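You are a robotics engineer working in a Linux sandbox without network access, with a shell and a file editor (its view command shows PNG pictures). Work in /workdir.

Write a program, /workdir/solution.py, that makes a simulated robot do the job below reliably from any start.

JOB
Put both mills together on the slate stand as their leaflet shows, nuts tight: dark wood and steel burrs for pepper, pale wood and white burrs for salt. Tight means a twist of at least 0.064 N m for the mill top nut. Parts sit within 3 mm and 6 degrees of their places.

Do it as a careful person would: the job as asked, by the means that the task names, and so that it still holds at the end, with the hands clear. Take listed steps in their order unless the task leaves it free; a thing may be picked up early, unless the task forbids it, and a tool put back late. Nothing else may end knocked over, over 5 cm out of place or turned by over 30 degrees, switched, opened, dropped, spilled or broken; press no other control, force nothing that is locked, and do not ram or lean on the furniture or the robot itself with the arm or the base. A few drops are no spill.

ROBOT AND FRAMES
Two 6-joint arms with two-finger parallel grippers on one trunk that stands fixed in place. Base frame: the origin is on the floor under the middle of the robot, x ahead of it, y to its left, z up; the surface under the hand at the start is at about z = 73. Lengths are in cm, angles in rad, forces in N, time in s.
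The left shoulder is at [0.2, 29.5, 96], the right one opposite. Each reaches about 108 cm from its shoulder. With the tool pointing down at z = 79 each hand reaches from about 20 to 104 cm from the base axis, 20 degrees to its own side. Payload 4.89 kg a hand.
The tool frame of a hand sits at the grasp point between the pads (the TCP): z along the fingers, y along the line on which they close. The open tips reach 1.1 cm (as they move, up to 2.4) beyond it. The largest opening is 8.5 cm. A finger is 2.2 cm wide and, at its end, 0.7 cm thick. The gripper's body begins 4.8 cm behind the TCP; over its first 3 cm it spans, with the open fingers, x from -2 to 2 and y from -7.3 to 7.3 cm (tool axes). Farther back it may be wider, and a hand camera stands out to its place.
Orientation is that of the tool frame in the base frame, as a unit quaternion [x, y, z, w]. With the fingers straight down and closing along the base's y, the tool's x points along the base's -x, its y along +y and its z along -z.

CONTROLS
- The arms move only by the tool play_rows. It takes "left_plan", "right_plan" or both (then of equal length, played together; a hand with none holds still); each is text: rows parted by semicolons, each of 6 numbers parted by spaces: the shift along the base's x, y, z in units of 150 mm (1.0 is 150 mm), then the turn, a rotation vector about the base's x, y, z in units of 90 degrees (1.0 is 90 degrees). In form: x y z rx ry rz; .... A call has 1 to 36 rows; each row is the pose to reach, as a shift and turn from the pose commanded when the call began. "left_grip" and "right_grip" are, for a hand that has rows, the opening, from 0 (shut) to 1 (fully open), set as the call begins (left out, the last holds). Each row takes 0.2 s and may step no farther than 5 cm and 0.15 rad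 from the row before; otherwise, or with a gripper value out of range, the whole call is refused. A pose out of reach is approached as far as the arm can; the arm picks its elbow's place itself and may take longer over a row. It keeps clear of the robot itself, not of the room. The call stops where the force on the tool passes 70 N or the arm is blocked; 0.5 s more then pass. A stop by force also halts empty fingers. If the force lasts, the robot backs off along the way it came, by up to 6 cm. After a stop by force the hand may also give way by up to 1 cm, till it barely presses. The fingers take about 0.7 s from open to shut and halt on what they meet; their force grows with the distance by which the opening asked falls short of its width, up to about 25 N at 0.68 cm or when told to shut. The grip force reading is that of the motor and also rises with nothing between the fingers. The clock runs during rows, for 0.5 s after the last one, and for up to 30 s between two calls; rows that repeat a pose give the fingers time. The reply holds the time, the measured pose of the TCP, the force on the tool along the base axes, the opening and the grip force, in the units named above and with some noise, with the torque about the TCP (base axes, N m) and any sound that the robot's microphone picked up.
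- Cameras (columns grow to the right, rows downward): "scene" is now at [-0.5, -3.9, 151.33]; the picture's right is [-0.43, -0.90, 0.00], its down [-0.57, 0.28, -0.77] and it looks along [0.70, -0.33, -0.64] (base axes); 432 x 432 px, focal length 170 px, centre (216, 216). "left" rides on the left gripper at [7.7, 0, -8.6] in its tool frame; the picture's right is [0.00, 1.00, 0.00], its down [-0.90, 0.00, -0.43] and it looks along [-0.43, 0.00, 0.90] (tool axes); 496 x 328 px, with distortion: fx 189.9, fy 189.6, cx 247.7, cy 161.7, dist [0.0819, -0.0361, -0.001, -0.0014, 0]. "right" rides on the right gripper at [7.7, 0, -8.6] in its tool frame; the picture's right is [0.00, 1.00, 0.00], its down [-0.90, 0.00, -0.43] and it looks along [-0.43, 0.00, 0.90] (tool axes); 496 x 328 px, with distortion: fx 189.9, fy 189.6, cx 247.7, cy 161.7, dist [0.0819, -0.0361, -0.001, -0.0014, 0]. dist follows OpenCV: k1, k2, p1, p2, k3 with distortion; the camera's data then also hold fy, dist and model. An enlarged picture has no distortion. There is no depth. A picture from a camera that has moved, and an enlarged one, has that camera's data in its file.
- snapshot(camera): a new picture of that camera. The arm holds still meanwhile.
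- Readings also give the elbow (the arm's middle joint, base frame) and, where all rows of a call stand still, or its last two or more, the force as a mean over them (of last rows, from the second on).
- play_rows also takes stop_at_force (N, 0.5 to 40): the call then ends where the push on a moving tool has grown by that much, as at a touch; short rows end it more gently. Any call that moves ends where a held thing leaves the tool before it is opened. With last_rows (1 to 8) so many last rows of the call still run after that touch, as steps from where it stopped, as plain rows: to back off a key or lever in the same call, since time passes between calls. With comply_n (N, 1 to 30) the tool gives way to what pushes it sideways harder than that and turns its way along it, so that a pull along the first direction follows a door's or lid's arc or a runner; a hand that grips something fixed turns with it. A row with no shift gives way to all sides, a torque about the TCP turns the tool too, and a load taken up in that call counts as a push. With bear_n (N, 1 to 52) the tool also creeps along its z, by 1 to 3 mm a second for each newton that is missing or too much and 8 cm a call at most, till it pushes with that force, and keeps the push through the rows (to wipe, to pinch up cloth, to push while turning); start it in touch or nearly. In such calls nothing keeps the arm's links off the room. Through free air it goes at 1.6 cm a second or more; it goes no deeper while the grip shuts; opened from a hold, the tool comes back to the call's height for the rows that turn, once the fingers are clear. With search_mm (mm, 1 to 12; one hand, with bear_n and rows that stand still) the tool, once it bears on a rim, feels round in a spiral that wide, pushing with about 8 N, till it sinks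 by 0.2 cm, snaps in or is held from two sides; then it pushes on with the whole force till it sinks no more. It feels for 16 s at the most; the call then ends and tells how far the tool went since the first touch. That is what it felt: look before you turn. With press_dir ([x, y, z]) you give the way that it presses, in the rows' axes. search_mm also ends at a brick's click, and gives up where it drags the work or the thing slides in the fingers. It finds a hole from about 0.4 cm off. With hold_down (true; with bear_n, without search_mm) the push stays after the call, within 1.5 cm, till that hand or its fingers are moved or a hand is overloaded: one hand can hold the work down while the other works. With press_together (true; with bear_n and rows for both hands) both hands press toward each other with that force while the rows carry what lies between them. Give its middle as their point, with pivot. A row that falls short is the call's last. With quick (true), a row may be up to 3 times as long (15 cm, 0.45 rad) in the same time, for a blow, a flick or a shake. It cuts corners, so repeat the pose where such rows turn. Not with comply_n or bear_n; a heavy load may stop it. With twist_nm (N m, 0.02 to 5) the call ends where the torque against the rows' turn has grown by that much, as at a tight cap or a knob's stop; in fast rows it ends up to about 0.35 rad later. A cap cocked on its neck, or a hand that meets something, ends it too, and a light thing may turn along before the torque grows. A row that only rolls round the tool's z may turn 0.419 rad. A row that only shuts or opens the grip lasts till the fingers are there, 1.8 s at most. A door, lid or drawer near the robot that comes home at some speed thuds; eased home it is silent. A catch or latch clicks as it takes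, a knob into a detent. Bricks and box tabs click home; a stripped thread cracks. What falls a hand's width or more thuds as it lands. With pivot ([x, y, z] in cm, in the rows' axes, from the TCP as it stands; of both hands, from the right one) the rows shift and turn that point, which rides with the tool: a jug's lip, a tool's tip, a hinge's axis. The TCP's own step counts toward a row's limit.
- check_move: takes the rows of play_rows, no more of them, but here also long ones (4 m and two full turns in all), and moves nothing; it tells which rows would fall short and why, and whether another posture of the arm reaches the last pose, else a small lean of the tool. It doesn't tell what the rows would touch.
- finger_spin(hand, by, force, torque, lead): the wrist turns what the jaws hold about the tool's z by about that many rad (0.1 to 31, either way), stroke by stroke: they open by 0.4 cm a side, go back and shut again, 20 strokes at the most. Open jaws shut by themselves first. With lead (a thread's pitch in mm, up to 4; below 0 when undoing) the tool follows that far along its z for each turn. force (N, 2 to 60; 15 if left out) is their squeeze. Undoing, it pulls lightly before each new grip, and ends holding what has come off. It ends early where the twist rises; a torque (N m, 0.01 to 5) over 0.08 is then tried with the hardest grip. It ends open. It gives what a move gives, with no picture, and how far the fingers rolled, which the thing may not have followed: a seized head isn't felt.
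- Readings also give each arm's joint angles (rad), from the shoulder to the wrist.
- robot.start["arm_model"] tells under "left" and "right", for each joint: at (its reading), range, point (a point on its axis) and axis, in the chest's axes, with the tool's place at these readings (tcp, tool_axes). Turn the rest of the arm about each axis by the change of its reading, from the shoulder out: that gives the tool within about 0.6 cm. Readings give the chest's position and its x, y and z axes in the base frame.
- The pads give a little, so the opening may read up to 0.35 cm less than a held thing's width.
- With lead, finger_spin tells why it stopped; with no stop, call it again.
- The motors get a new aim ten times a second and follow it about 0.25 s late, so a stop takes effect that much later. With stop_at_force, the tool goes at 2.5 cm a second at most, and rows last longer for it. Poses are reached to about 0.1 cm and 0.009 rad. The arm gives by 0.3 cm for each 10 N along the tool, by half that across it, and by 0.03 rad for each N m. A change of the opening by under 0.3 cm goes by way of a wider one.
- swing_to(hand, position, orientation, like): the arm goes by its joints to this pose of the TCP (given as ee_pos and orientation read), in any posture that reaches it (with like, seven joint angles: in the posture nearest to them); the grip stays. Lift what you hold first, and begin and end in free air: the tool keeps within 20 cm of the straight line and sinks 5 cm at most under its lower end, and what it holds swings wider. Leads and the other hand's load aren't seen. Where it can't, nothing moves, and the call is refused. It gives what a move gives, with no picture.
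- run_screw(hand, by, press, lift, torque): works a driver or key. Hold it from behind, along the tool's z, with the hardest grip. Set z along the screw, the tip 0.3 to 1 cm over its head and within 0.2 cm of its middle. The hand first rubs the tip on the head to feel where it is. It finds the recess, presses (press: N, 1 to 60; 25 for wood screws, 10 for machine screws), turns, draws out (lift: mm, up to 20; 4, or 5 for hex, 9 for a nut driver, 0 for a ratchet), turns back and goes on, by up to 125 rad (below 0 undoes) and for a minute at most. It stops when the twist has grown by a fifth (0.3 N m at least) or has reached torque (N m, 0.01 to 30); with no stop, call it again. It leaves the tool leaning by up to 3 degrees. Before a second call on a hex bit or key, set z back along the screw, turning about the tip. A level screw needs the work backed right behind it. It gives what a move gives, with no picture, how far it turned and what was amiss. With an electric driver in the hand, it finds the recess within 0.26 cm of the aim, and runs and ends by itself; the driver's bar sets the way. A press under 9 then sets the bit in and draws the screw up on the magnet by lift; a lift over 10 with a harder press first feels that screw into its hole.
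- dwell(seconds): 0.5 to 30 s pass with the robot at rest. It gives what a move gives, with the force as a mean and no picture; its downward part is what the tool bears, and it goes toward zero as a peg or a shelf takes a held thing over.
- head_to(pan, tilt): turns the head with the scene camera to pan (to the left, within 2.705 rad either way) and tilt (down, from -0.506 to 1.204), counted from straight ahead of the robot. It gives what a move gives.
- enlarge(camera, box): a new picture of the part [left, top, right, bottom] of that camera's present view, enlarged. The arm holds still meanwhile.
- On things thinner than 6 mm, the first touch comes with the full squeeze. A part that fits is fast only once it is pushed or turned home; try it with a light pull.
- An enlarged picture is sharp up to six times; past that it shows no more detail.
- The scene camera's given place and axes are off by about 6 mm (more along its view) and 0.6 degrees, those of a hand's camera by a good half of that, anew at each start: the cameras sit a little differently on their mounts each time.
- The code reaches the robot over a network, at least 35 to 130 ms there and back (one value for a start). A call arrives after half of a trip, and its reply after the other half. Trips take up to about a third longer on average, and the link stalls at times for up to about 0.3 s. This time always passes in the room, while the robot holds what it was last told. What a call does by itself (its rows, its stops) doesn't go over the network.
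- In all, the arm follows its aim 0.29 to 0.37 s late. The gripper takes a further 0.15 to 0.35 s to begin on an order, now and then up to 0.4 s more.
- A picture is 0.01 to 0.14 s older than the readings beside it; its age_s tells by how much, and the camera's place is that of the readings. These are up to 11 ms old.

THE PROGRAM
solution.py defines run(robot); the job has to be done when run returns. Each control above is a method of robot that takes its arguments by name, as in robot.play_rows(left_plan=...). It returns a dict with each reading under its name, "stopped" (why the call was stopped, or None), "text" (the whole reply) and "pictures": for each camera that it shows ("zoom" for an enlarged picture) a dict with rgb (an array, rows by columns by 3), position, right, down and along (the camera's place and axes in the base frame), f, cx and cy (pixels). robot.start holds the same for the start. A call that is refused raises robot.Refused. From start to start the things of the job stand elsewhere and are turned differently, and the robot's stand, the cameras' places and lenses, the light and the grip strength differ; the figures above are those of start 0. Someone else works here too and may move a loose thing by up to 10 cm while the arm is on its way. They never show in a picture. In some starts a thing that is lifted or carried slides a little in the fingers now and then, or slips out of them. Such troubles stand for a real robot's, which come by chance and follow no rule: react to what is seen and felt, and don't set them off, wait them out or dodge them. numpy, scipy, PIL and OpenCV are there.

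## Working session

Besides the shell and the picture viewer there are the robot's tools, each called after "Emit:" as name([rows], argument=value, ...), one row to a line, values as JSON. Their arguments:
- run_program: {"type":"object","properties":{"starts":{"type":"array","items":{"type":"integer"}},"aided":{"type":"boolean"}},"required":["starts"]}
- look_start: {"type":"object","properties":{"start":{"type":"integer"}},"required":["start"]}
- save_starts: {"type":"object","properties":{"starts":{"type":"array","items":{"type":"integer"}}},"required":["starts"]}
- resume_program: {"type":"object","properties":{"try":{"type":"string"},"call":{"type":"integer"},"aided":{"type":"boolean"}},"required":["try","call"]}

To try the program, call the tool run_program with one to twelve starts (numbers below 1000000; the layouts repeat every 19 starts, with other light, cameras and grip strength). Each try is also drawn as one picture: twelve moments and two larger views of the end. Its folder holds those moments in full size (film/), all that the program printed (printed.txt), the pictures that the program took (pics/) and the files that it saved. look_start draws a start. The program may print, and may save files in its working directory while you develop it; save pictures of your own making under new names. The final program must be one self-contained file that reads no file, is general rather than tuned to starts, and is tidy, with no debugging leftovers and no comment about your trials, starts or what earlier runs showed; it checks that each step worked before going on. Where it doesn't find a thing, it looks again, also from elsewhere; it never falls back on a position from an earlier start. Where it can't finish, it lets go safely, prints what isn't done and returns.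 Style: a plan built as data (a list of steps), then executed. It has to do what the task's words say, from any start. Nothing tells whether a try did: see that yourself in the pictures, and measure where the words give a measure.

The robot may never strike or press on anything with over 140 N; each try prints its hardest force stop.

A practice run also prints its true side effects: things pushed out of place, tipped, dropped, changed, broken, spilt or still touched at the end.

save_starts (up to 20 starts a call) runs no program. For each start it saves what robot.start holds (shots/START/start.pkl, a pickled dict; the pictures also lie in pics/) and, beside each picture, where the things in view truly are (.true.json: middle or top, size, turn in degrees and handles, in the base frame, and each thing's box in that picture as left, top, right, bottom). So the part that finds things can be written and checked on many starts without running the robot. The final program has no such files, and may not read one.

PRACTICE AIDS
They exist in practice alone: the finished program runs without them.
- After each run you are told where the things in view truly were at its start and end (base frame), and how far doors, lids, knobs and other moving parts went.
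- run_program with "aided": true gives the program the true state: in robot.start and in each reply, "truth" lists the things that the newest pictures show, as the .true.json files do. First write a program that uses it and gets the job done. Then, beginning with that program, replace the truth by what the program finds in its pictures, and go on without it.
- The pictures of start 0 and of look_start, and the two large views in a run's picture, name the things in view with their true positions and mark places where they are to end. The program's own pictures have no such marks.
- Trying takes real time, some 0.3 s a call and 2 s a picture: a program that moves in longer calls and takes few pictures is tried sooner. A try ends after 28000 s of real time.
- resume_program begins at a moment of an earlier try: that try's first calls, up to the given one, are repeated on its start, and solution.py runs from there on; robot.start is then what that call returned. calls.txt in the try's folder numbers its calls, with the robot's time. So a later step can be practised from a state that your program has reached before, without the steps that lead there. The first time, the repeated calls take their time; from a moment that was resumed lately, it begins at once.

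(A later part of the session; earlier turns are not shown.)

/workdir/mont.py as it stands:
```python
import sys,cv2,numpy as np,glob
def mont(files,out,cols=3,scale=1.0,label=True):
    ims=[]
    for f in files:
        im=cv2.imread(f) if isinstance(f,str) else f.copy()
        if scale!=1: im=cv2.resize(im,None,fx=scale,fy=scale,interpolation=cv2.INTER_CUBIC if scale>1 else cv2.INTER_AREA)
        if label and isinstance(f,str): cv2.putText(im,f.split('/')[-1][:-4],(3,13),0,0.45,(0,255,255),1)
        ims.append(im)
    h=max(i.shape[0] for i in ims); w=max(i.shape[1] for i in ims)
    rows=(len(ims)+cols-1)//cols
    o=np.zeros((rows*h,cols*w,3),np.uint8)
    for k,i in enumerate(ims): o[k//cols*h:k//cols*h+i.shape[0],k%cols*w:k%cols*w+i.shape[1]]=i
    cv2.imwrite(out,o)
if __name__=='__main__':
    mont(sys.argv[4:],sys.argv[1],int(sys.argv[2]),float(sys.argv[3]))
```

```bash
cd /workdir && cat src/c_vision.py src/d_scene.py
```

```text
# ---------------------------------------------------------------- pictures

class Picture:
    """An enlarged picture of the hand camera, placed with the measured error of the camera's mount."""

    def __init__(self, shot, mount):
        self.rgb = np.ascontiguousarray(shot["rgb"])
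        self.given_eye = np.array(shot["position"], float)
        self.given_axes = np.array([shot["right"], shot["down"], shot["along"]], float).T
        self.f, self.middle = float(shot["f"]), np.array([shot["cx"], shot["cy"]], float)
        self.size = np.array(self.rgb.shape[1::-1])
        self.log = np.log(self.rgb.astype(np.float32) + 10)
        self.fields = {}
        self.cover = None
        self.remount(mount)

    def remount(self, mount):
        self.eye = self.given_eye + self.given_axes @ mount[:3]
        self.axes = self.given_axes @ Rotation.from_rotvec(mount[3:]).as_matrix()

    def local(self, points):
        return (points - self.eye) @ self.axes

    def pixels(self, local):
        return local[..., :2] * (self.f / np.maximum(local[..., 2:], 1.0)) + self.middle

    def project(self, points):
        local = self.local(points)
        return self.pixels(local), local[..., 2]

    def holds(self, pixels, border=2):
        u, v = pixels[..., 0], pixels[..., 1]
        right, bottom = (float(n - 1 - border) for n in self.size)
        return (u > border) & (v > border) & (u < right) & (v < bottom)

    def ray(self, pixel):
        return unit(self.axes @ np.append((pixel - self.middle) / self.f, 1.0))

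    def cover_up(self, things):
        """Mark what these things hide."""
        self.cover = np.zeros(self.rgb.shape[:2], np.uint8)
        for thing in things:
            pixels, depth = self.project(thing.origin + thing.shape.hull() @ thing.frame.T)
            if (depth > 8).any():
                corners = cv2.convexHull(pixels[depth > 8].astype(np.int32))
                cv2.fillConvexPoly(self.cover, corners, 1)
                cv2.polylines(self.cover, [corners], True, 1, int(0.5 * self.f / depth[depth > 8].mean()) + 1)

    def field(self, blur):
        """Edge directions as doubled angles, of length 1 on a clear edge and 0 on plain ground."""
        level = max(0, int(round(2 * np.log2(max(blur, 1e-3)))))
        if level not in self.fields:
            sigma = 2 ** (level / 2)
            fine = max(1.0, 0.4 * sigma)
            smooth = cv2.GaussianBlur(self.log, (0, 0), fine)
            gx, gy = (cv2.Sobel(smooth, cv2.CV_32F, *order, scale=fine / 8) for order in ((1, 0), (0, 1)))
            xx, yy, xy = ((a * b).mean(2) for a, b in ((gx, gx), (gy, gy), (gx, gy)))
            steep = np.sqrt(xx + yy)
            around = cv2.GaussianBlur(steep, (0, 0), 2 * fine)
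            ridge = (steep - around).clip(0)
            ridge /= ridge + 0.006 + 0.05 * around
            field = np.dstack([xx - yy, 2 * xy]) * (ridge / (xx + yy + 1e-9))[..., None]
            self.fields[level] = cv2.GaussianBlur(field, (0, 0), 0.7 * sigma)
        return self.fields[level]

    def speckle(self, blur, scale):
        """From 0 on plain ground and on single edges to 1 on patches of detail as fine as a spring's wire."""
        scale, level = 2 ** (round(3 * np.log2(scale)) / 3), max(0, int(round(2 * np.log2(max(blur, 1e-3)))))
        if (scale, "sharp") not in self.fields:
            grey, fine = self.log.mean(2), max(0.6, 0.02 * scale)
            detail = (cv2.GaussianBlur(grey, (0, 0), fine) - cv2.GaussianBlur(grey, (0, 0), 2.2 * fine)) ** 2
            detail = cv2.GaussianBlur(detail, (0, 0), 1.4 * fine)
            detail /= detail + np.clip(12 * float(np.median(detail[::4, ::4])), 0.024 ** 2, 0.04 ** 2)
            for operation, radius in ((cv2.MORPH_CLOSE, 0.16), (cv2.MORPH_OPEN, 0.36)):
                disc = cv2.getStructuringElement(cv2.MORPH_ELLIPSE, (2 * round(radius * scale) + 1,) * 2)
                detail = cv2.morphologyEx(detail, operation, disc)
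            self.fields[scale, "sharp"] = detail
        if (scale, level) not in self.fields:
            self.fields[scale, level] = cv2.GaussianBlur(self.fields[scale, "sharp"], (0, 0), 0.7 * 2 ** (level / 2))
        return self.fields[scale, level]


def sample(image, pixels):
    """The image's values at a table of pixels."""
    return cv2.remap(image, np.asarray(pixels, np.float32), None, cv2.INTER_LINEAR)


def match(shape, origin, frame, pictures, shifts, spins=None, blur=0.06):
    """For each shift and spin of a shape, how well its edges lie on those of the pictures (1 at best)."""
    total, weight, whole = np.zeros((len(shifts), 2)), np.zeros((len(shifts), 2)), 1e-6
    turns = None if spins is None else Rotation.from_rotvec(spins).as_matrix() - np.eye(3)
    edges = {}
    for picture in pictures:
        eye = tuple(picture.eye)
        if eye not in edges:
            edges[eye] = shape.edges(origin, frame, picture.eye, 40 if blur < 0.15 else 24)
        points, along, strength = edges[eye]
        local = picture.local(points)
        if len(points) == 0 or local[:, 2].min() < 3:
            continue
        scale = picture.f / local[:, 2].mean()
        line = picture.pixels(local + along @ picture.axes) - picture.pixels(local)
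        length = np.hypot(*line.T)
        angle = 2 * np.arctan2(line[:, 1], line[:, 0]).astype(np.float32)
        share = (strength * length / scale).astype(np.float32)
        moved = np.float32(local.T)[:, None] + np.float32(shifts @ picture.axes).T[..., None]
        if spins is not None:
            moved += (np.float32(picture.axes.T @ turns) @ np.float32(points - origin).T).transpose(1, 0, 2)
        zoom = picture.f / np.maximum(moved[2], 1)
        pixels = cv2.merge([moved[k] * zoom + float(picture.middle[k]) for k in (0, 1)])
        inside = picture.holds(pixels)
        if not inside.any():
            continue
        if shape.speckled:
            if picture.cover is not None:
                inside &= sample(picture.cover, pixels) == 0
            inside &= (inside.mean(1) > 0.6)[:, None]
            seen = sample(picture.speckle(blur * scale, scale), pixels)
        else:
            seen = sample(picture.field(blur * scale), pixels)
            seen = -seen[..., 0] * np.cos(angle) - seen[..., 1] * np.sin(angle)
        shares = np.c_[share, -share].clip(0)
        total += (seen * inside) @ shares
        weight += inside.astype(np.float32) @ shares
        whole = np.maximum(whole, shares.sum(0))
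    return total / np.maximum(weight, 0.7 * whole) @ (1, -1)


def slide(direction):
    return np.r_[direction, 0, 0, 0]


def swing(axis, lever, arm=(0, 0, 0)):
    """A turn that moves things by 1 cm at the lever's length, about a point at arm from the origin."""
    return np.r_[np.cross(arm, axis), axis] / lever


FLAT = [slide([1, 0, 0]), slide([0, 1, 0])]
SPACE = FLAT + [slide(UP)]


def refine(shape, origin, frame, pictures, free, span=0.4, step=0.2, finest=0.012):
    """Move a shape in the free ways till it fits the pictures best. Returns origin, frame and match."""
    free = np.array(free, float)
    reach = np.broadcast_to(np.ceil(np.asarray(span) / step), len(free))
    while step > finest:
        moves = grid(*(np.arange(-n, n + 1) for n in reach)) * step @ free
        spins = moves[:, 3:] if free[:, 3:].any() else None
        best = moves[np.argmax(match(shape, origin, frame, pictures, moves[:, :3], spins, max(0.8 * step, 0.04)))]
        origin, frame = origin + best[:3], turn(best[3:], 1) @ frame
        reach, step = np.full(len(free), 2 if len(free) < 5 else 1), step / 2
    return origin, frame, float(match(shape, origin, frame, pictures, np.zeros((1, 3)))[0])


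def showing(pictures, point, margin=0.0):
    """The pictures that show a point, or come within margin of it."""
    places = ((picture, *picture.project(point)) for picture in pictures)
    return [picture for picture, pixel, depth in places if depth > 4 and picture.holds(pixel, -margin * picture.f / depth)]


def tones(picture, points, middle, clear):
    """Brightness, redness and yellowness of points, as logarithms against the table round about."""
    around = np.array([np.r_[middle[:2], TABLE] + (clear + out) * heading(a)
                       for a in np.linspace(0, 2 * np.pi, 24, endpoint=False) for out in (1, 2, 3.5, 5)])
    values = []
    for these in (points, around):
        pixels = picture.project(these)[0]
        red, green, blue = sample(picture.log, pixels[None])[0].T
        values.append(np.where(picture.holds(pixels)[:, None], np.c_[green, red - green, green - blue], np.nan))
    if np.isnan(values[1]).all():
        return values[0] * np.nan
    return values[0] - np.nanmedian(values[1], 0)


PLAN_STEP = 0.3
PLAN = np.stack(np.meshgrid(np.arange(15, 120, PLAN_STEP), np.arange(-90, 42, PLAN_STEP), indexing="ij"), -1)
BRIGHT, YELLOW = np.float32([0.33, 0.34, 0.33]), np.float32([1.0, 0.0, -1.0])


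def plan_slopes(pictures, height, colour):
    """A map of a level plane: along x and y, how steeply a mix of colours rises there."""
    points = np.dstack([PLAN, np.full(PLAN.shape[:2], height)])
    total, count = np.zeros(PLAN.shape, np.float32), np.zeros(PLAN.shape[:2], np.float32)
    for picture in pictures:
        pixels, depth = picture.project(points)
        inside = picture.holds(pixels, 7) & (depth > 4)
        plan = sample(cv2.GaussianBlur(picture.log @ colour, (0, 0), 2.5), pixels.clip(-9, 9999))
        total += np.tanh(np.dstack(np.gradient(plan)) / 0.07) * inside[..., None]
        count += inside
    return total / np.maximum(count, 1)[..., None]


def plan_search(outline, slopes, yaws, count=3, where=None):
    """The best places (x, y, yaw, match) for a level outline along whose right side the colour is higher."""
    best, best_yaw = np.full(PLAN.shape[:2], -1, np.float32), np.zeros(PLAN.shape[:2])
    half = int(np.abs(np.hypot(*outline.points[:, :2].T)).max() / PLAN_STEP) + 2
    for yaw in yaws:
        frame = turn(UP, yaw)
        cells = np.round((outline.points @ frame.T)[:, :2] / PLAN_STEP).astype(int) + half
        kernel = np.zeros((2 * half + 1, 2 * half + 1, 2), np.float32)
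        np.add.at(kernel, tuple(cells.T), np.cross(outline.along @ frame.T, UP)[:, :2])
        score = sum(cv2.filter2D(slopes[..., k], -1, kernel[..., k], borderType=cv2.BORDER_CONSTANT) for k in (0, 1))
        score /= np.linalg.norm(outline.along, axis=1).sum()
        best_yaw[score > best] = yaw
        best = np.maximum(best, score)
    if where is not None:
        best[~where] = -1
    found = []
    for _ in range(count):
        cell = np.unravel_index(np.argmax(best), best.shape)
        found.append((*PLAN[cell], best_yaw[cell], float(best[cell])))
        best[np.linalg.norm(PLAN - PLAN[cell], axis=2) < 3] = -1
    return found


# ---------------------------------------------------------------- things on the table

@dataclass(frozen=True, eq=False)
class Kind:
    """A kind of part. Heights on the part count from its bottom, the seat from the table."""

    name: str
    shape: Turned
    colour: tuple        # ranges of brightness, redness and yellowness against the table
    width: float         # across which it is gripped
    band: tuple          # the heights between which it has that width
    reach: float         # the fingers must stay above this height when it goes home
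    seat: float          # where its bottom ends up
    rests: tuple         # the leans in degrees, other than upright, at which it can lie
    fall: float = 0.3    # it may be let go this far above its seat, to slide home
    clear: float = 0.3   # a match above this is taken for the part


METAL = ((-0.7, 0.7), (-0.12, 0.08), (-0.18, 0.12))
STEEL = ((-1.4, -0.27), (-0.13, 0.15), (-0.18, 0.17))
WHITE = ((-0.2, 0.9), (-0.12, 0.08), (-0.15, 0.11))
BLACK = ((-2.5, -0.35), (-0.1, 0.07), (-0.14, 0.1))
BRASS = ((-1.1, 0.3), (0.1, 0.4), (0.48, 1.6))
DARK = ((-2.5, -0.55), (0.1, 0.8), (-0.05, 0.25))
PALE = ((-0.5, 0.4), (0.1, 0.3), (0.18, 0.43))

FOOT_RING = Kind("foot ring", FOOT, METAL, 5.0, (0.1, 1.5), 0.3, 2.4, (90, 180))
STEEL_SHAFT, WHITE_SHAFT = (Kind(name + " burr shaft", SHAFT, colour, 0.6, (7.6, 11.0), 7.0, 2.5, (93.3,), clear=0.2)
                            for name, colour in (("steel", STEEL), ("white", WHITE)))
STEEL_RING, WHITE_RING = (Kind(name + " burr ring", RING, colour, 3.6, (0.1, 1.15), 0.0, 3.5, (90, 180), fall=8.0)
                          for name, colour in (("steel", STEEL), ("white", WHITE)))
BURR_SPRING = Kind("spring", SPRING, METAL, 1.15, (0.7, 2.1), 0.3, 4.7, (90,), fall=7.0, clear=0.42)
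DARK_BODY, PALE_BODY = (Kind(name + " body", BODY, colour, 4.77, (6.5, 7.5), 3.0, 4.0, (91, 180), clear=0.25)
                        for name, colour in (("dark", DARK), ("pale", PALE)))
TOP_BEARING = Kind("top bearing", BEARING, BLACK, 3.2, (0.85, 1.65), 0.8, 10.8, (66, 90, 180))
DARK_HEAD, PALE_HEAD = (Kind(name + " head", HEAD, colour, 4.85, (1.3, 2.3), 0.5, 11.6, (79, 100, 128, 180), clear=0.27)
                        for name, colour in (("dark", DARK), ("pale", PALE)))
TOP_NUT = Kind("top nut", NUT, BRASS, 1.95, (0.1, 1.25), 0.35, 15.0, (90, 160, 180), fall=0.8, clear=0.27)

ROD_TIP = STEEL_SHAFT.seat + SHAFT.height
PLAIN = np.eye(3)


@dataclass(eq=False)
class Thing:
    shape: object
    origin: np.ndarray = None
    frame: np.ndarray = None
    kind: Kind = None
    sure: bool = False

    @property
    def axis(self):
        return self.frame[:, 2]

    @property
    def middle(self):
        return self.origin + self.axis * self.shape.height / 2

    @property
    def yaw(self):
        return float(np.arctan2(self.frame[1, 0], self.frame[0, 0]))

    def at(self, x=0.0, y=0.0, z=0.0):
        return self.origin + self.frame @ (x, y, z)

    def put(self, origin, frame):
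        self.origin, self.frame, self.sure = origin, frame, True

    def distance(self, points):
        return self.shape.distance((points - self.origin) @ self.frame)


def misfit(kind, origin, frame, pictures):
    """How far the colour of a part, if it were there, lies outside that of its kind."""
    values, areas = [], []
    for picture in pictures:
        points, _, area = kind.shape.surface(origin, frame, picture.eye)
        if kind.shape is SHAFT:
            area = area * (np.abs((points - origin) @ frame[:, 2] - 1.55) < 0.45)
        tone = tones(picture, points, origin, kind.shape.radius)
        seen = ~np.isnan(tone[:, 0]) & (area > 0)
        values.append(tone[seen])
        areas.append(area[seen])
    if not sum(map(len, areas)):
        return 0.0
    low, usual = np.quantile(np.concatenate(values), [0.25, 0.5], axis=0, weights=np.concatenate(areas),
                             method="inverted_cdf")
    tone, ranges = np.r_[low[0], usual[1:]], np.array(kind.colour)
    return float(np.maximum(ranges[:, 0] - tone, tone - ranges[:, 1]).clip(0) @ (1, 3, 2))


def merit(kind, origin, frame, score, pictures):
    """Above 1 where both the edges and the colour speak for the part."""
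    return score / kind.clear * np.exp(-2.5 * misfit(kind, origin, frame, pictures))


def attitudes(kind, upright_only=False):
    """The ways in which a part can rest, as its axes."""
    frames = [] if kind.shape is SHAFT else [PLAIN]
    for lean in () if upright_only else kind.rests:
        count = 1 if lean == 180 else int(12 + 4 * kind.shape.height)
        whole = np.pi if kind.shape is SPRING else 2 * np.pi
        frames += [turn(UP, yaw) @ turn((0, 1, 0), rad(lean)) for yaw in np.arange(0, whole, 2 * np.pi / count)]
    return frames


def resting(shape, frame, spot):
    """The origin of a part that rests with its middle over a spot."""
    axis = frame[:, 2]
    return np.r_[spot[:2] - axis[:2] * shape.height / 2, spot[2] + shape.drop(axis)]


def rest_ways(shape, frame):
    """How a resting part can move without leaving its support."""
    if abs(frame[2, 2]) > 0.99:
        return FLAT
    return FLAT + [swing(UP, max(shape.radius, shape.height / 2), frame[:, 2] * shape.height / 2)]


BLOCK = 4.8


def busy_spots(pictures, spots, speckled):
    """Those middles of blocks at which every picture that shows the block has edges of something unknown."""
    around = np.c_[grid(*[np.linspace(-0.65 * BLOCK, 0.65 * BLOCK, 9)] * 2), np.ones(81)]
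    points = spots[:, None] + around
    least = np.full(points.shape[:2], np.inf)
    for picture in pictures:
        pixels, depth = picture.project(points)
        scale = picture.f / max(picture.eye[2] - TABLE, 10)
        edges = picture.speckle(1, scale) / 2 if speckled else np.linalg.norm(picture.field(1), axis=2)
        edges = cv2.dilate(cv2.GaussianBlur(edges * (picture.cover == 0), (0, 0), 5), np.ones((21, 21)))
        shown = picture.holds(pixels) & (depth > 4) & (sample(picture.cover, pixels) == 0)
        least = np.where(shown, np.minimum(least, sample(edges, pixels)), least)
    return spots[np.where(np.isfinite(least), least, 0).max(1) > 0.13]


def scan(shape, frames, pictures, spots, step=0.3):
    """Coarse matches (score, origin, frame) of a resting shape in the blocks round the spots, best first."""
    line = np.arange(-BLOCK / 2 - step, BLOCK / 2 + 1.5 * step, step)
    shifts = np.c_[grid(line, line), np.zeros(len(line) ** 2)]
    found = []
    for spot in spots:
        near = showing(pictures, spot + UP * min(shape.radius, shape.height), BLOCK / 2 + shape.radius)
        for frame in frames:
            origin = resting(shape, frame, spot)
            scores = match(shape, origin, frame, near, shifts, None, 0.8 * step).reshape(len(line), -1)
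            peaks = (scores >= cv2.dilate(scores, np.ones((5, 5)))) & (scores > 0.08)
            peaks[[0, -1]] = peaks[:, [0, -1]] = False
            found += [(scores.flat[k], origin + shifts[k], frame) for k in np.flatnonzero(peaks)]
    return sorted(found, key=lambda entry: -entry[0])


class Bench:
    """What is known of the things on the table."""

    def __init__(self, kinds):
        self.walls = []
        self.leaflet, self.stand = Thing(LEAFLET), Thing(STAND)
        self.holders = [Thing(HOLDER) for kind in kinds if kind.shape is SHAFT]
        self.loose = [Thing(kind.shape, kind=kind) for kind in kinds]
        self.fitted = {}

    def boss(self, side, height=BOSS_TOP):
        return self.stand.at(side * BOSS_X, 0, height)

    def mill(self, side):
        """The parts that are already on one boss."""
        return [Thing(kind.shape, self.boss(side, kind.seat), self.stand.frame, kind, True)
                for kind in self.fitted.get(side, [])]

    def solids(self, but=()):
        things = [*self.walls, self.leaflet, self.stand, *self.holders, *self.loose]
        things += [part for side in self.fitted for part in self.mill(side)]
        return [thing for thing in things if thing.origin is not None and thing not in but]

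    def taken(self, shape, origin, frame):
        """Whether a part in this place would be inside something that is known to be there."""
        points = origin + shape.hull(0.28) @ frame.T
        if shape is SHAFT:
            points = points[(points - origin) @ frame[:, 2] > 1.2]
        return any(thing.distance(points).min() < (-0.35 if thing.shape is HOLDER else 0.0)
                   for thing in self.solids() if thing.sure)

    def find_room(self, pictures):
        """The walls and the leaflet."""
        slopes = plan_slopes(pictures, TABLE, BRIGHT)
        skews = rad(np.arange(-4, 4.1, 1))
        seeds = plan_search(LEAFLET_PLAN, slopes, rad(np.arange(-15, 15.1, 1)))
        fits = [refine(LEAFLET, np.array([x, y, TABLE]), turn(UP, yaw), pictures, FLAT + [swing(UP, 20)], 0.6, 0.3, 0.05)
                for x, y, yaw, _ in seeds]
        origin, frame, score = max(fits, key=lambda fit: fit[2])
        if score > 0.25:
            self.leaflet.put(origin, frame)
        self.walls = []
        for facing, where in ((0, PLAN[..., 1] < -45), (np.pi / 2, PLAN[..., 0] > max(90, origin[0] + 12))):
            x, y, yaw, score = plan_search(WALL, slopes, facing + skews, 1, where)[0]
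            if score > 0.35:
                self.walls.append(Thing(WALL, np.array([x, y, TABLE]), turn(UP, yaw), sure=True))

    def find_stand(self, pictures):
        seeds = plan_search(STAND_PLAN, plan_slopes(pictures, TABLE + STAND_TOP, BRIGHT), rad(np.arange(0, 180, 3)), 8)
        best = 0.25
        for x, y, yaw, _ in seeds:
            near = showing(pictures, np.array([x, y, TABLE]), 10)
            origin, frame, score = refine(STAND, np.array([x, y, TABLE]), turn(UP, yaw), near, FLAT + [swing(UP, 8)],
                                          (0.9, 0.9, 0.6), 0.3, 0.03)
            labels = [(self._label(origin, turned, near), turned) for turned in (frame, frame @ turn(UP, np.pi))]
            orange, frame = max(labels, key=lambda label: label[0])
            if score > best and orange > 0.12:
                best = score
                self.stand.put(origin, frame)

    @staticmethod
    def _label(origin, frame, pictures):
        """How much more orange the lettering is at the stand's -x end, where it reads PEPPER, than at the other."""
        words = np.c_[grid(np.linspace(-2.2, 2.2, 30), np.linspace(-4.2, -3.1, 8)), np.full(240, STAND_TOP)]
        ends = []
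        for side in (-1, 1):
            points = origin + (words + (side * BOSS_X, 0, 0)) @ frame.T
            warmth = np.concatenate([tones(picture, points, origin, 10)[:, 1:].sum(1) for picture in pictures] + [[]])
            ends.append(np.nanquantile(warmth, 0.85) if np.isfinite(warmth).sum() > 100 else np.nan)
        return float(np.nan_to_num(ends[0] - ends[1]))

    def find_holders(self, pictures):
        slopes = -plan_slopes(pictures, TABLE + HOLDER_TOP, YELLOW)
        fits = []
        for x, y, yaw, _ in plan_search(HOLDER_PLAN, slopes, rad(np.arange(0, 180, 4)), 8):
            near = showing(pictures, np.array([x, y, TABLE]), 8)
            origin, frame, score = refine(HOLDER, np.array([x, y, TABLE]), turn(UP, yaw), near, FLAT + [swing(UP, 7)],
                                          (0.6, 0.9, 0.6), 0.3, 0.03)
            rods = [(refine(SHAFT, origin + turned @ (HOLE_X, 0, HOLDER_TOP - 1), PLAIN, near, FLAT, 0.2, 0.2, 0.06)[2],
                     turned) for turned in (frame, frame @ turn(UP, np.pi))]
            fits.append((score, origin, max(rods, key=lambda rod: rod[0])[1]))
        for score, origin, frame in sorted(fits, key=lambda fit: -fit[0]):
            missing = [holder for holder in self.holders if not holder.sure]
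            apart = all(holder.distance(origin + UP) > 1.5 for holder in self.holders if holder.sure)
            if missing and apart and score > 0.3:
                missing[0].put(origin, frame)

    def confirm(self, thing, pictures, span=0.45):
        """Fit a thing where it is thought to be. It is no longer sure if the pictures do not show it there."""
        near = showing(pictures, thing.middle, thing.shape.radius)
        if thing.kind:
            origin, frame, score = refine(thing.shape, thing.origin, thing.frame, near,
                                          rest_ways(thing.shape, thing.frame), span, 0.15)
            thing.sure = merit(thing.kind, origin, frame, score, near) > 0.9
        else:
            origin, frame, score = refine(thing.shape, thing.origin, thing.frame, near, FLAT + [swing(UP, 8)], span, 0.15)
            thing.sure = score > 0.22
        if thing.sure:
            thing.put(origin, frame)
        return thing.sure

    def find_parts(self, pictures):
        """Look for the parts whose place is not sure, in the likeliest attitudes and places first."""
        table = grid(np.arange(20, 112, BLOCK), np.arange(-82, 36, BLOCK), [TABLE])
        for thing in self.walls + [self.leaflet]:
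            if thing.sure:
                table = table[thing.distance(table + 3 * UP) > -1]
        passes = (("upright", False), ("any", False), ("any", True), ("on top", False), ("on top", True))
        for how, speckled in passes:
            missing = [part for part in self.loose if not part.sure and part.shape.speckled == speckled]
            if not missing:
                continue
            for picture in pictures:
                picture.cover_up([] if how == "on top" else
                                 [thing for thing in self.solids(self.walls + self.holders) if thing.sure])
            spots = self._tops() if how == "on top" else busy_spots(pictures, table, speckled)
            offers = []
            for shape in dict.fromkeys(part.shape for part in missing):
                kinds = list(dict.fromkeys(part.kind for part in missing if part.shape is shape))
                seeds = self._sockets() if shape is SHAFT else []
                seeds += scan(shape, attitudes(kinds[0], how == "upright"), pictures, spots)
                offers += self._offers(shape, kinds, seeds, pictures)
            for worth, kind, origin, frame in sorted(offers, key=lambda offer: -offer[0]):
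                part = next((part for part in missing if part.kind is kind and not part.sure), None)
                if part and worth > (1.15 if how == "upright" else 1.0) and not self.taken(kind.shape, origin, frame):
                    part.put(origin, frame)
        for picture in pictures:
            picture.cover = None

    def _sockets(self):
        return [(1.0, holder.at(HOLE_X, 0, HOLDER_TOP - 1), holder.frame) for holder in self.holders if holder.sure]

    def _tops(self):
        """Spots on top of the things that something may have come to rest on."""
        tops = [part.at(z=part.shape.height) for part in self.loose if part.sure and part.axis[2] > 0.99
                and 1.5 < part.shape.radius]
        tops += [holder.at(x, 0, HOLDER_TOP) for holder in self.holders if holder.sure for x in (-BLOCK, 0, BLOCK)]
        if self.stand.sure:
            tops += [self.stand.at(x * BLOCK, y * BLOCK, STAND_TOP) for x in (-1.5, -0.5, 0.5, 1.5) for y in (-0.5, 0.5)]
        return np.array(tops).reshape(-1, 3)

    def _offers(self, shape, kinds, seeds, pictures, count=12):
        offers, tried = [], []
        for _, origin, frame in seeds:
            if len(tried) == count:
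                break
            alike = (np.linalg.norm(origin - o) < 0.7 and angle_between(frame[:, 2], f[:, 2]) < 0.5 for o, f in tried)
            if any(alike) or self.taken(shape, origin, frame):
                continue
            tried.append((origin, frame))
            near = showing(pictures, origin + frame[:, 2] * shape.height / 2, shape.radius)
            origin, frame, score = refine(shape, origin, frame, near, rest_ways(shape, frame), 0.3, 0.15, 0.03)
            score *= 1.08 if frame[2, 2] > 0.99 else 1.0
            offers += [(merit(kind, origin, frame, score, near), kind, origin, frame) for kind in kinds]
        return offers
```

```bash
cd /workdir && cat lib0.py dev.py t12.py t3.py
```

```text
import numpy as np, cv2, pickle
from scipy.spatial.transform import Rotation as Rot
DOWN=np.diag([-1.,1.,-1.])
def rz(a): return Rot.from_euler('z',a).as_matrix()
def ry(a): return Rot.from_euler('y',a).as_matrix()
def rx(a): return Rot.from_euler('x',a).as_matrix()
CAM_P=np.array([7.7,0,-8.6])
CAM_R=np.array([[0,1,0],[-0.9036,0,-0.4284],[-0.4284,0,0.9036]]).T
class Arm:
    def __init__(s,robot,side):
        s.robot=robot; s.side=side; s.take(robot.start)
    def take(s,r):
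        s.r=r; s.p=np.array(r[s.side+'_ee_pos'],float); s.R=Rot.from_quat(r[s.side+'_orientation']).as_matrix()
        s.w=r[s.side+'_width']; s.f=np.array(r[s.side+'_ft_force']); s.m=np.array(r[s.side+'_moment']); return r
    def rows(s,rows,grip=None,**kw):
        a={s.side+'_plan':'; '.join(' '.join(f'{v:.5f}' for v in np.r_[np.array(r[:3])/15,np.array(r[3:])/(np.pi/2)]) for r in rows)}
        if grip is not None: a[s.side+'_grip']=float(np.clip(grip/8.5,0,1))
        return s.take(s.robot.play_rows(**a,**kw))
    def go(s,p,R=None,step=3.0,grip=None,hold=2,**kw):
        d=np.array(p,float)-s.p; w=Rot.from_matrix((s.R if R is None else R)@s.R.T).as_rotvec()
        n=int(max(1,np.ceil(np.linalg.norm(d)/step),np.ceil(np.linalg.norm(w)/0.11)))
        return s.rows([np.r_[d,w]*min(1,(k+1)/n) for k in range(n+hold)],grip,**kw)
    def exact(s,p,R,n=5,tol=0.05):
        for k in range(n):
            s.go(p,R)
            if np.linalg.norm((s.p-p)[:2])<tol: break
    def grip(s,w): return s.rows([np.zeros(6)],w)
    def px(s,X):
        c=(s.R@CAM_R).T@(np.array(X)-s.p-s.R@CAM_P); return np.array([247.7+189.9*c[0]/c[2],161.7+189.6*c[1]/c[2]]),c[2]
    def zoom(s,X,half):
        u,z=s.px(X); h=max(27.4,half*189.9/z); w=h*496/328
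        u=np.clip(u,[w,h],[496-w,328-h])
        return s.robot.enlarge(camera=s.side,box=[int(round(v)) for v in (u[0]-w,u[1]-h,u[0]+w,u[1]+h)])['pictures']['zoom']
    def view(s,X,dist,yaw,elev,**kw):
        """camera axis through X, elev above horizontal"""
        R=rz(yaw)@ry(-(np.pi/2-elev-0.4427))@DOWN
        a=(R@CAM_R)[:,2]
        return s.go(np.array(X)-dist*a-R@CAM_P,R,**kw)
    def log(s,t=''):
        print(t,s.side,s.p,np.round(Rot.from_matrix(s.R@DOWN.T).as_rotvec(),4),'w',s.w,'f',s.f,'m',s.m,'gf',s.r[s.side+'_grip_force'],s.r['stopped'],'t',s.r['t'],flush=True)

def tipz(w): return np.sqrt(5.75**2-(w/2-0.55)**2)-3.3
def truth(r,name,near):
    c=[t for t in r['truth'] if t['name']==name]
    return min(c,key=lambda t:np.hypot(t['centre'][0]-near[0],t['centre'][1]-near[1]))
import json,cv2,numpy as np,glob,pickle,os,time,sys
np.set_printoptions(precision=3,suppress=True,linewidth=170)
for f in sorted(glob.glob('/workdir/src/*.py')): exec(compile(open(f).read(),f,'exec'))
from mont import mont
def raw(f):
    d=json.load(open(f[:-4]+'.json')); d={k:(np.array(v,float) if isinstance(v,list) else v) for k,v in d.items()}
    d['rgb']=cv2.imread(f)[:,:,::-1].copy(); return d
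def draw(pic,items,scale=2,im=None,col=(0,255,0)):
    if im is None: im=cv2.resize(np.ascontiguousarray(pic.rgb[:,:,::-1]),None,fx=scale,fy=scale,interpolation=cv2.INTER_CUBIC)
    for shape,o,F in items:
        P,T,w=shape.edges(o,F,pic.eye,96)
        u,z=pic.project(P)
        for q,ww in zip((u+0.5)*scale-0.5,w):
            if np.all(np.abs(q)<5000): cv2.circle(im,(int(round(q[0])),int(round(q[1]))),0 if scale<2 else 1,col if ww>0.75 else (255,128,0),-1)
    return im
MOUNTS=pickle.load(open('/workdir/mounts.pkl','rb'))
def survey(st,cal=True):
    return [Picture(raw(f),MOUNTS[st] if cal else np.zeros(6)) for f in sorted(glob.glob(f'/workdir/runs/010_start{st}/pics/*zoom.png'))[:24]]
def truth(st):
    from layouts import things
    T=pickle.load(open(f'/workdir/runs/010_start{st}/truth.pkl','rb'))
    for t in things(st):
        if not any(t['name']==o['name'] and np.linalg.norm(np.array(t['centre'])-o['centre'])<0.5 for o in T): T.append(t)
    return T
from dev import *
KINDS=[FOOT_RING]*2+[STEEL_SHAFT,WHITE_SHAFT,STEEL_RING,WHITE_RING]+[BURR_SPRING]*2+[DARK_BODY,PALE_BODY]+[TOP_BEARING]*2+[DARK_HEAD,PALE_HEAD]+[TOP_NUT]*2
NAME={'steel burr shaft':STEEL_SHAFT,'ceramic burr shaft':WHITE_SHAFT,'steel burr ring':STEEL_RING,'ceramic burr ring':WHITE_RING,'foot ring':FOOT_RING,'burr spring':BURR_SPRING,'pepper mill body':DARK_BODY,'salt mill body':PALE_BODY,'top bearing':TOP_BEARING,'pepper mill head':DARK_HEAD,'salt mill head':PALE_HEAD,'mill top nut':TOP_NUT}
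if __name__=='__main__':
  for st in map(int,sys.argv[1:]):
    ps=survey(st); T=truth(st); B=Bench(KINDS); t=[time.time()]
    for f in (B.find_room,B.find_stand,B.find_holders,B.find_parts): f(ps); t.append(time.time())
    S=[t for t in T if 'stand' in t['name']][0]
    print(st,'t',np.diff(t).round(0),'walls',[w.origin[:2].round(1).tolist() for w in B.walls],'leaf',B.leaflet.sure,'stand',B.stand.sure and ((B.stand.origin-S['centre'])[:2].round(2),round(np.degrees(B.stand.yaw)-S['yaw'],1)),'hold',[h.sure and round(np.degrees(h.yaw)) for h in B.holders])
    out=[]
    for p in B.loose:
        if not p.sure: out.append('MISSING '+p.kind.name); continue
        c=[t for t in T if NAME.get(t['name']) is p.kind]
        d=min([np.linalg.norm(p.middle-t['centre']) for t in c]+[99])
        near=showing(ps,p.middle,p.shape.radius); m=merit(p.kind,p.origin,p.frame,match(p.shape,p.origin,p.frame,near,np.zeros((1,3)))[0],near)
        if d>0.25 or m<1.3 or p.axis[2]<.99: out.append(f'{p.kind.name} {p.middle.round(1)} d{d:.2f} m{m:.2f} z{p.axis[2]:.1f}')
    print('    ',len(T),out)
    pickle.dump([(x.origin,x.frame,x.sure) for x in [B.leaflet,B.stand,*B.holders,*B.loose]]+[[(w.origin,w.frame) for w in B.walls]],open(f'/tmp/bench{st}.pkl','wb'))

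def bench(st):
    B=Bench(KINDS); D=pickle.load(open(f'/tmp/bench{st}.pkl','rb'))
    for x,d in zip([B.leaflet,B.stand,*B.holders,*B.loose],D): x.origin,x.frame,x.sure=d
    B.walls=[Thing(WALL,o,f,sure=True) for o,f in D[-1]]
    return B
from dev import *
Z=np.zeros(6)
out={}
for st in range(12):
    T=pickle.load(open(f'runs/010_start{st}/truth.pkl','rb')); S=[t for t in T if 'stand' in t['name']][0]
    c=np.r_[S['centre'][:2],76.2]; yaw=rad(S['yaw']); F=turn(UP,yaw)
    fs=sorted(glob.glob(f'runs/010_start{st}/pics/*zoom.png'))[24:]
    obs=[]
    for k,f in enumerate(fs):
        p=Picture(raw(f),Z); side=(-1,1)[k%2]
        o,_,s1=refine(BOSS,c+4.6*side*F[:,0],F,[p],FLAT,1.5,finest=0.06)
        o,_,s=refine(SOCKET,o,F,[p],FLAT,0.08,0.04,0.004)
        obs.append((p,side,p.project(o)[0],s))
    def res(x):
        r=[]
        for p,side,u,s in obs:
            p.remount(x[:6]); q,z=p.project(np.r_[x[6:8],x[9]]+4.6*side*heading(x[8])); r+=list((q-u)*z/p.f)
        return np.r_[np.array(r)/0.01,x[:3]/0.3,x[3:6]/0.006,(x[9]-76.2)/0.03]
    R=least_squares(res,np.r_[Z,c[:2],yaw,76.2],loss='soft_l1'); x=R.x
    cov=np.sqrt(np.diag(np.linalg.inv(R.jac.T@R.jac)))
    print(st,'mount',x[:3],np.degrees(x[3:6]),'stand err',x[6:8]-c[:2],round(np.degrees(x[8]-yaw),2),'z',round(x[9],3),'rms',round(np.std(res(x)[:24])*0.01,4),'minscore',round(min(o[3] for o in obs),2))
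    out[st]=x[:6]
print(cov)
pickle.dump(out,open('mounts.pkl','wb'))
```

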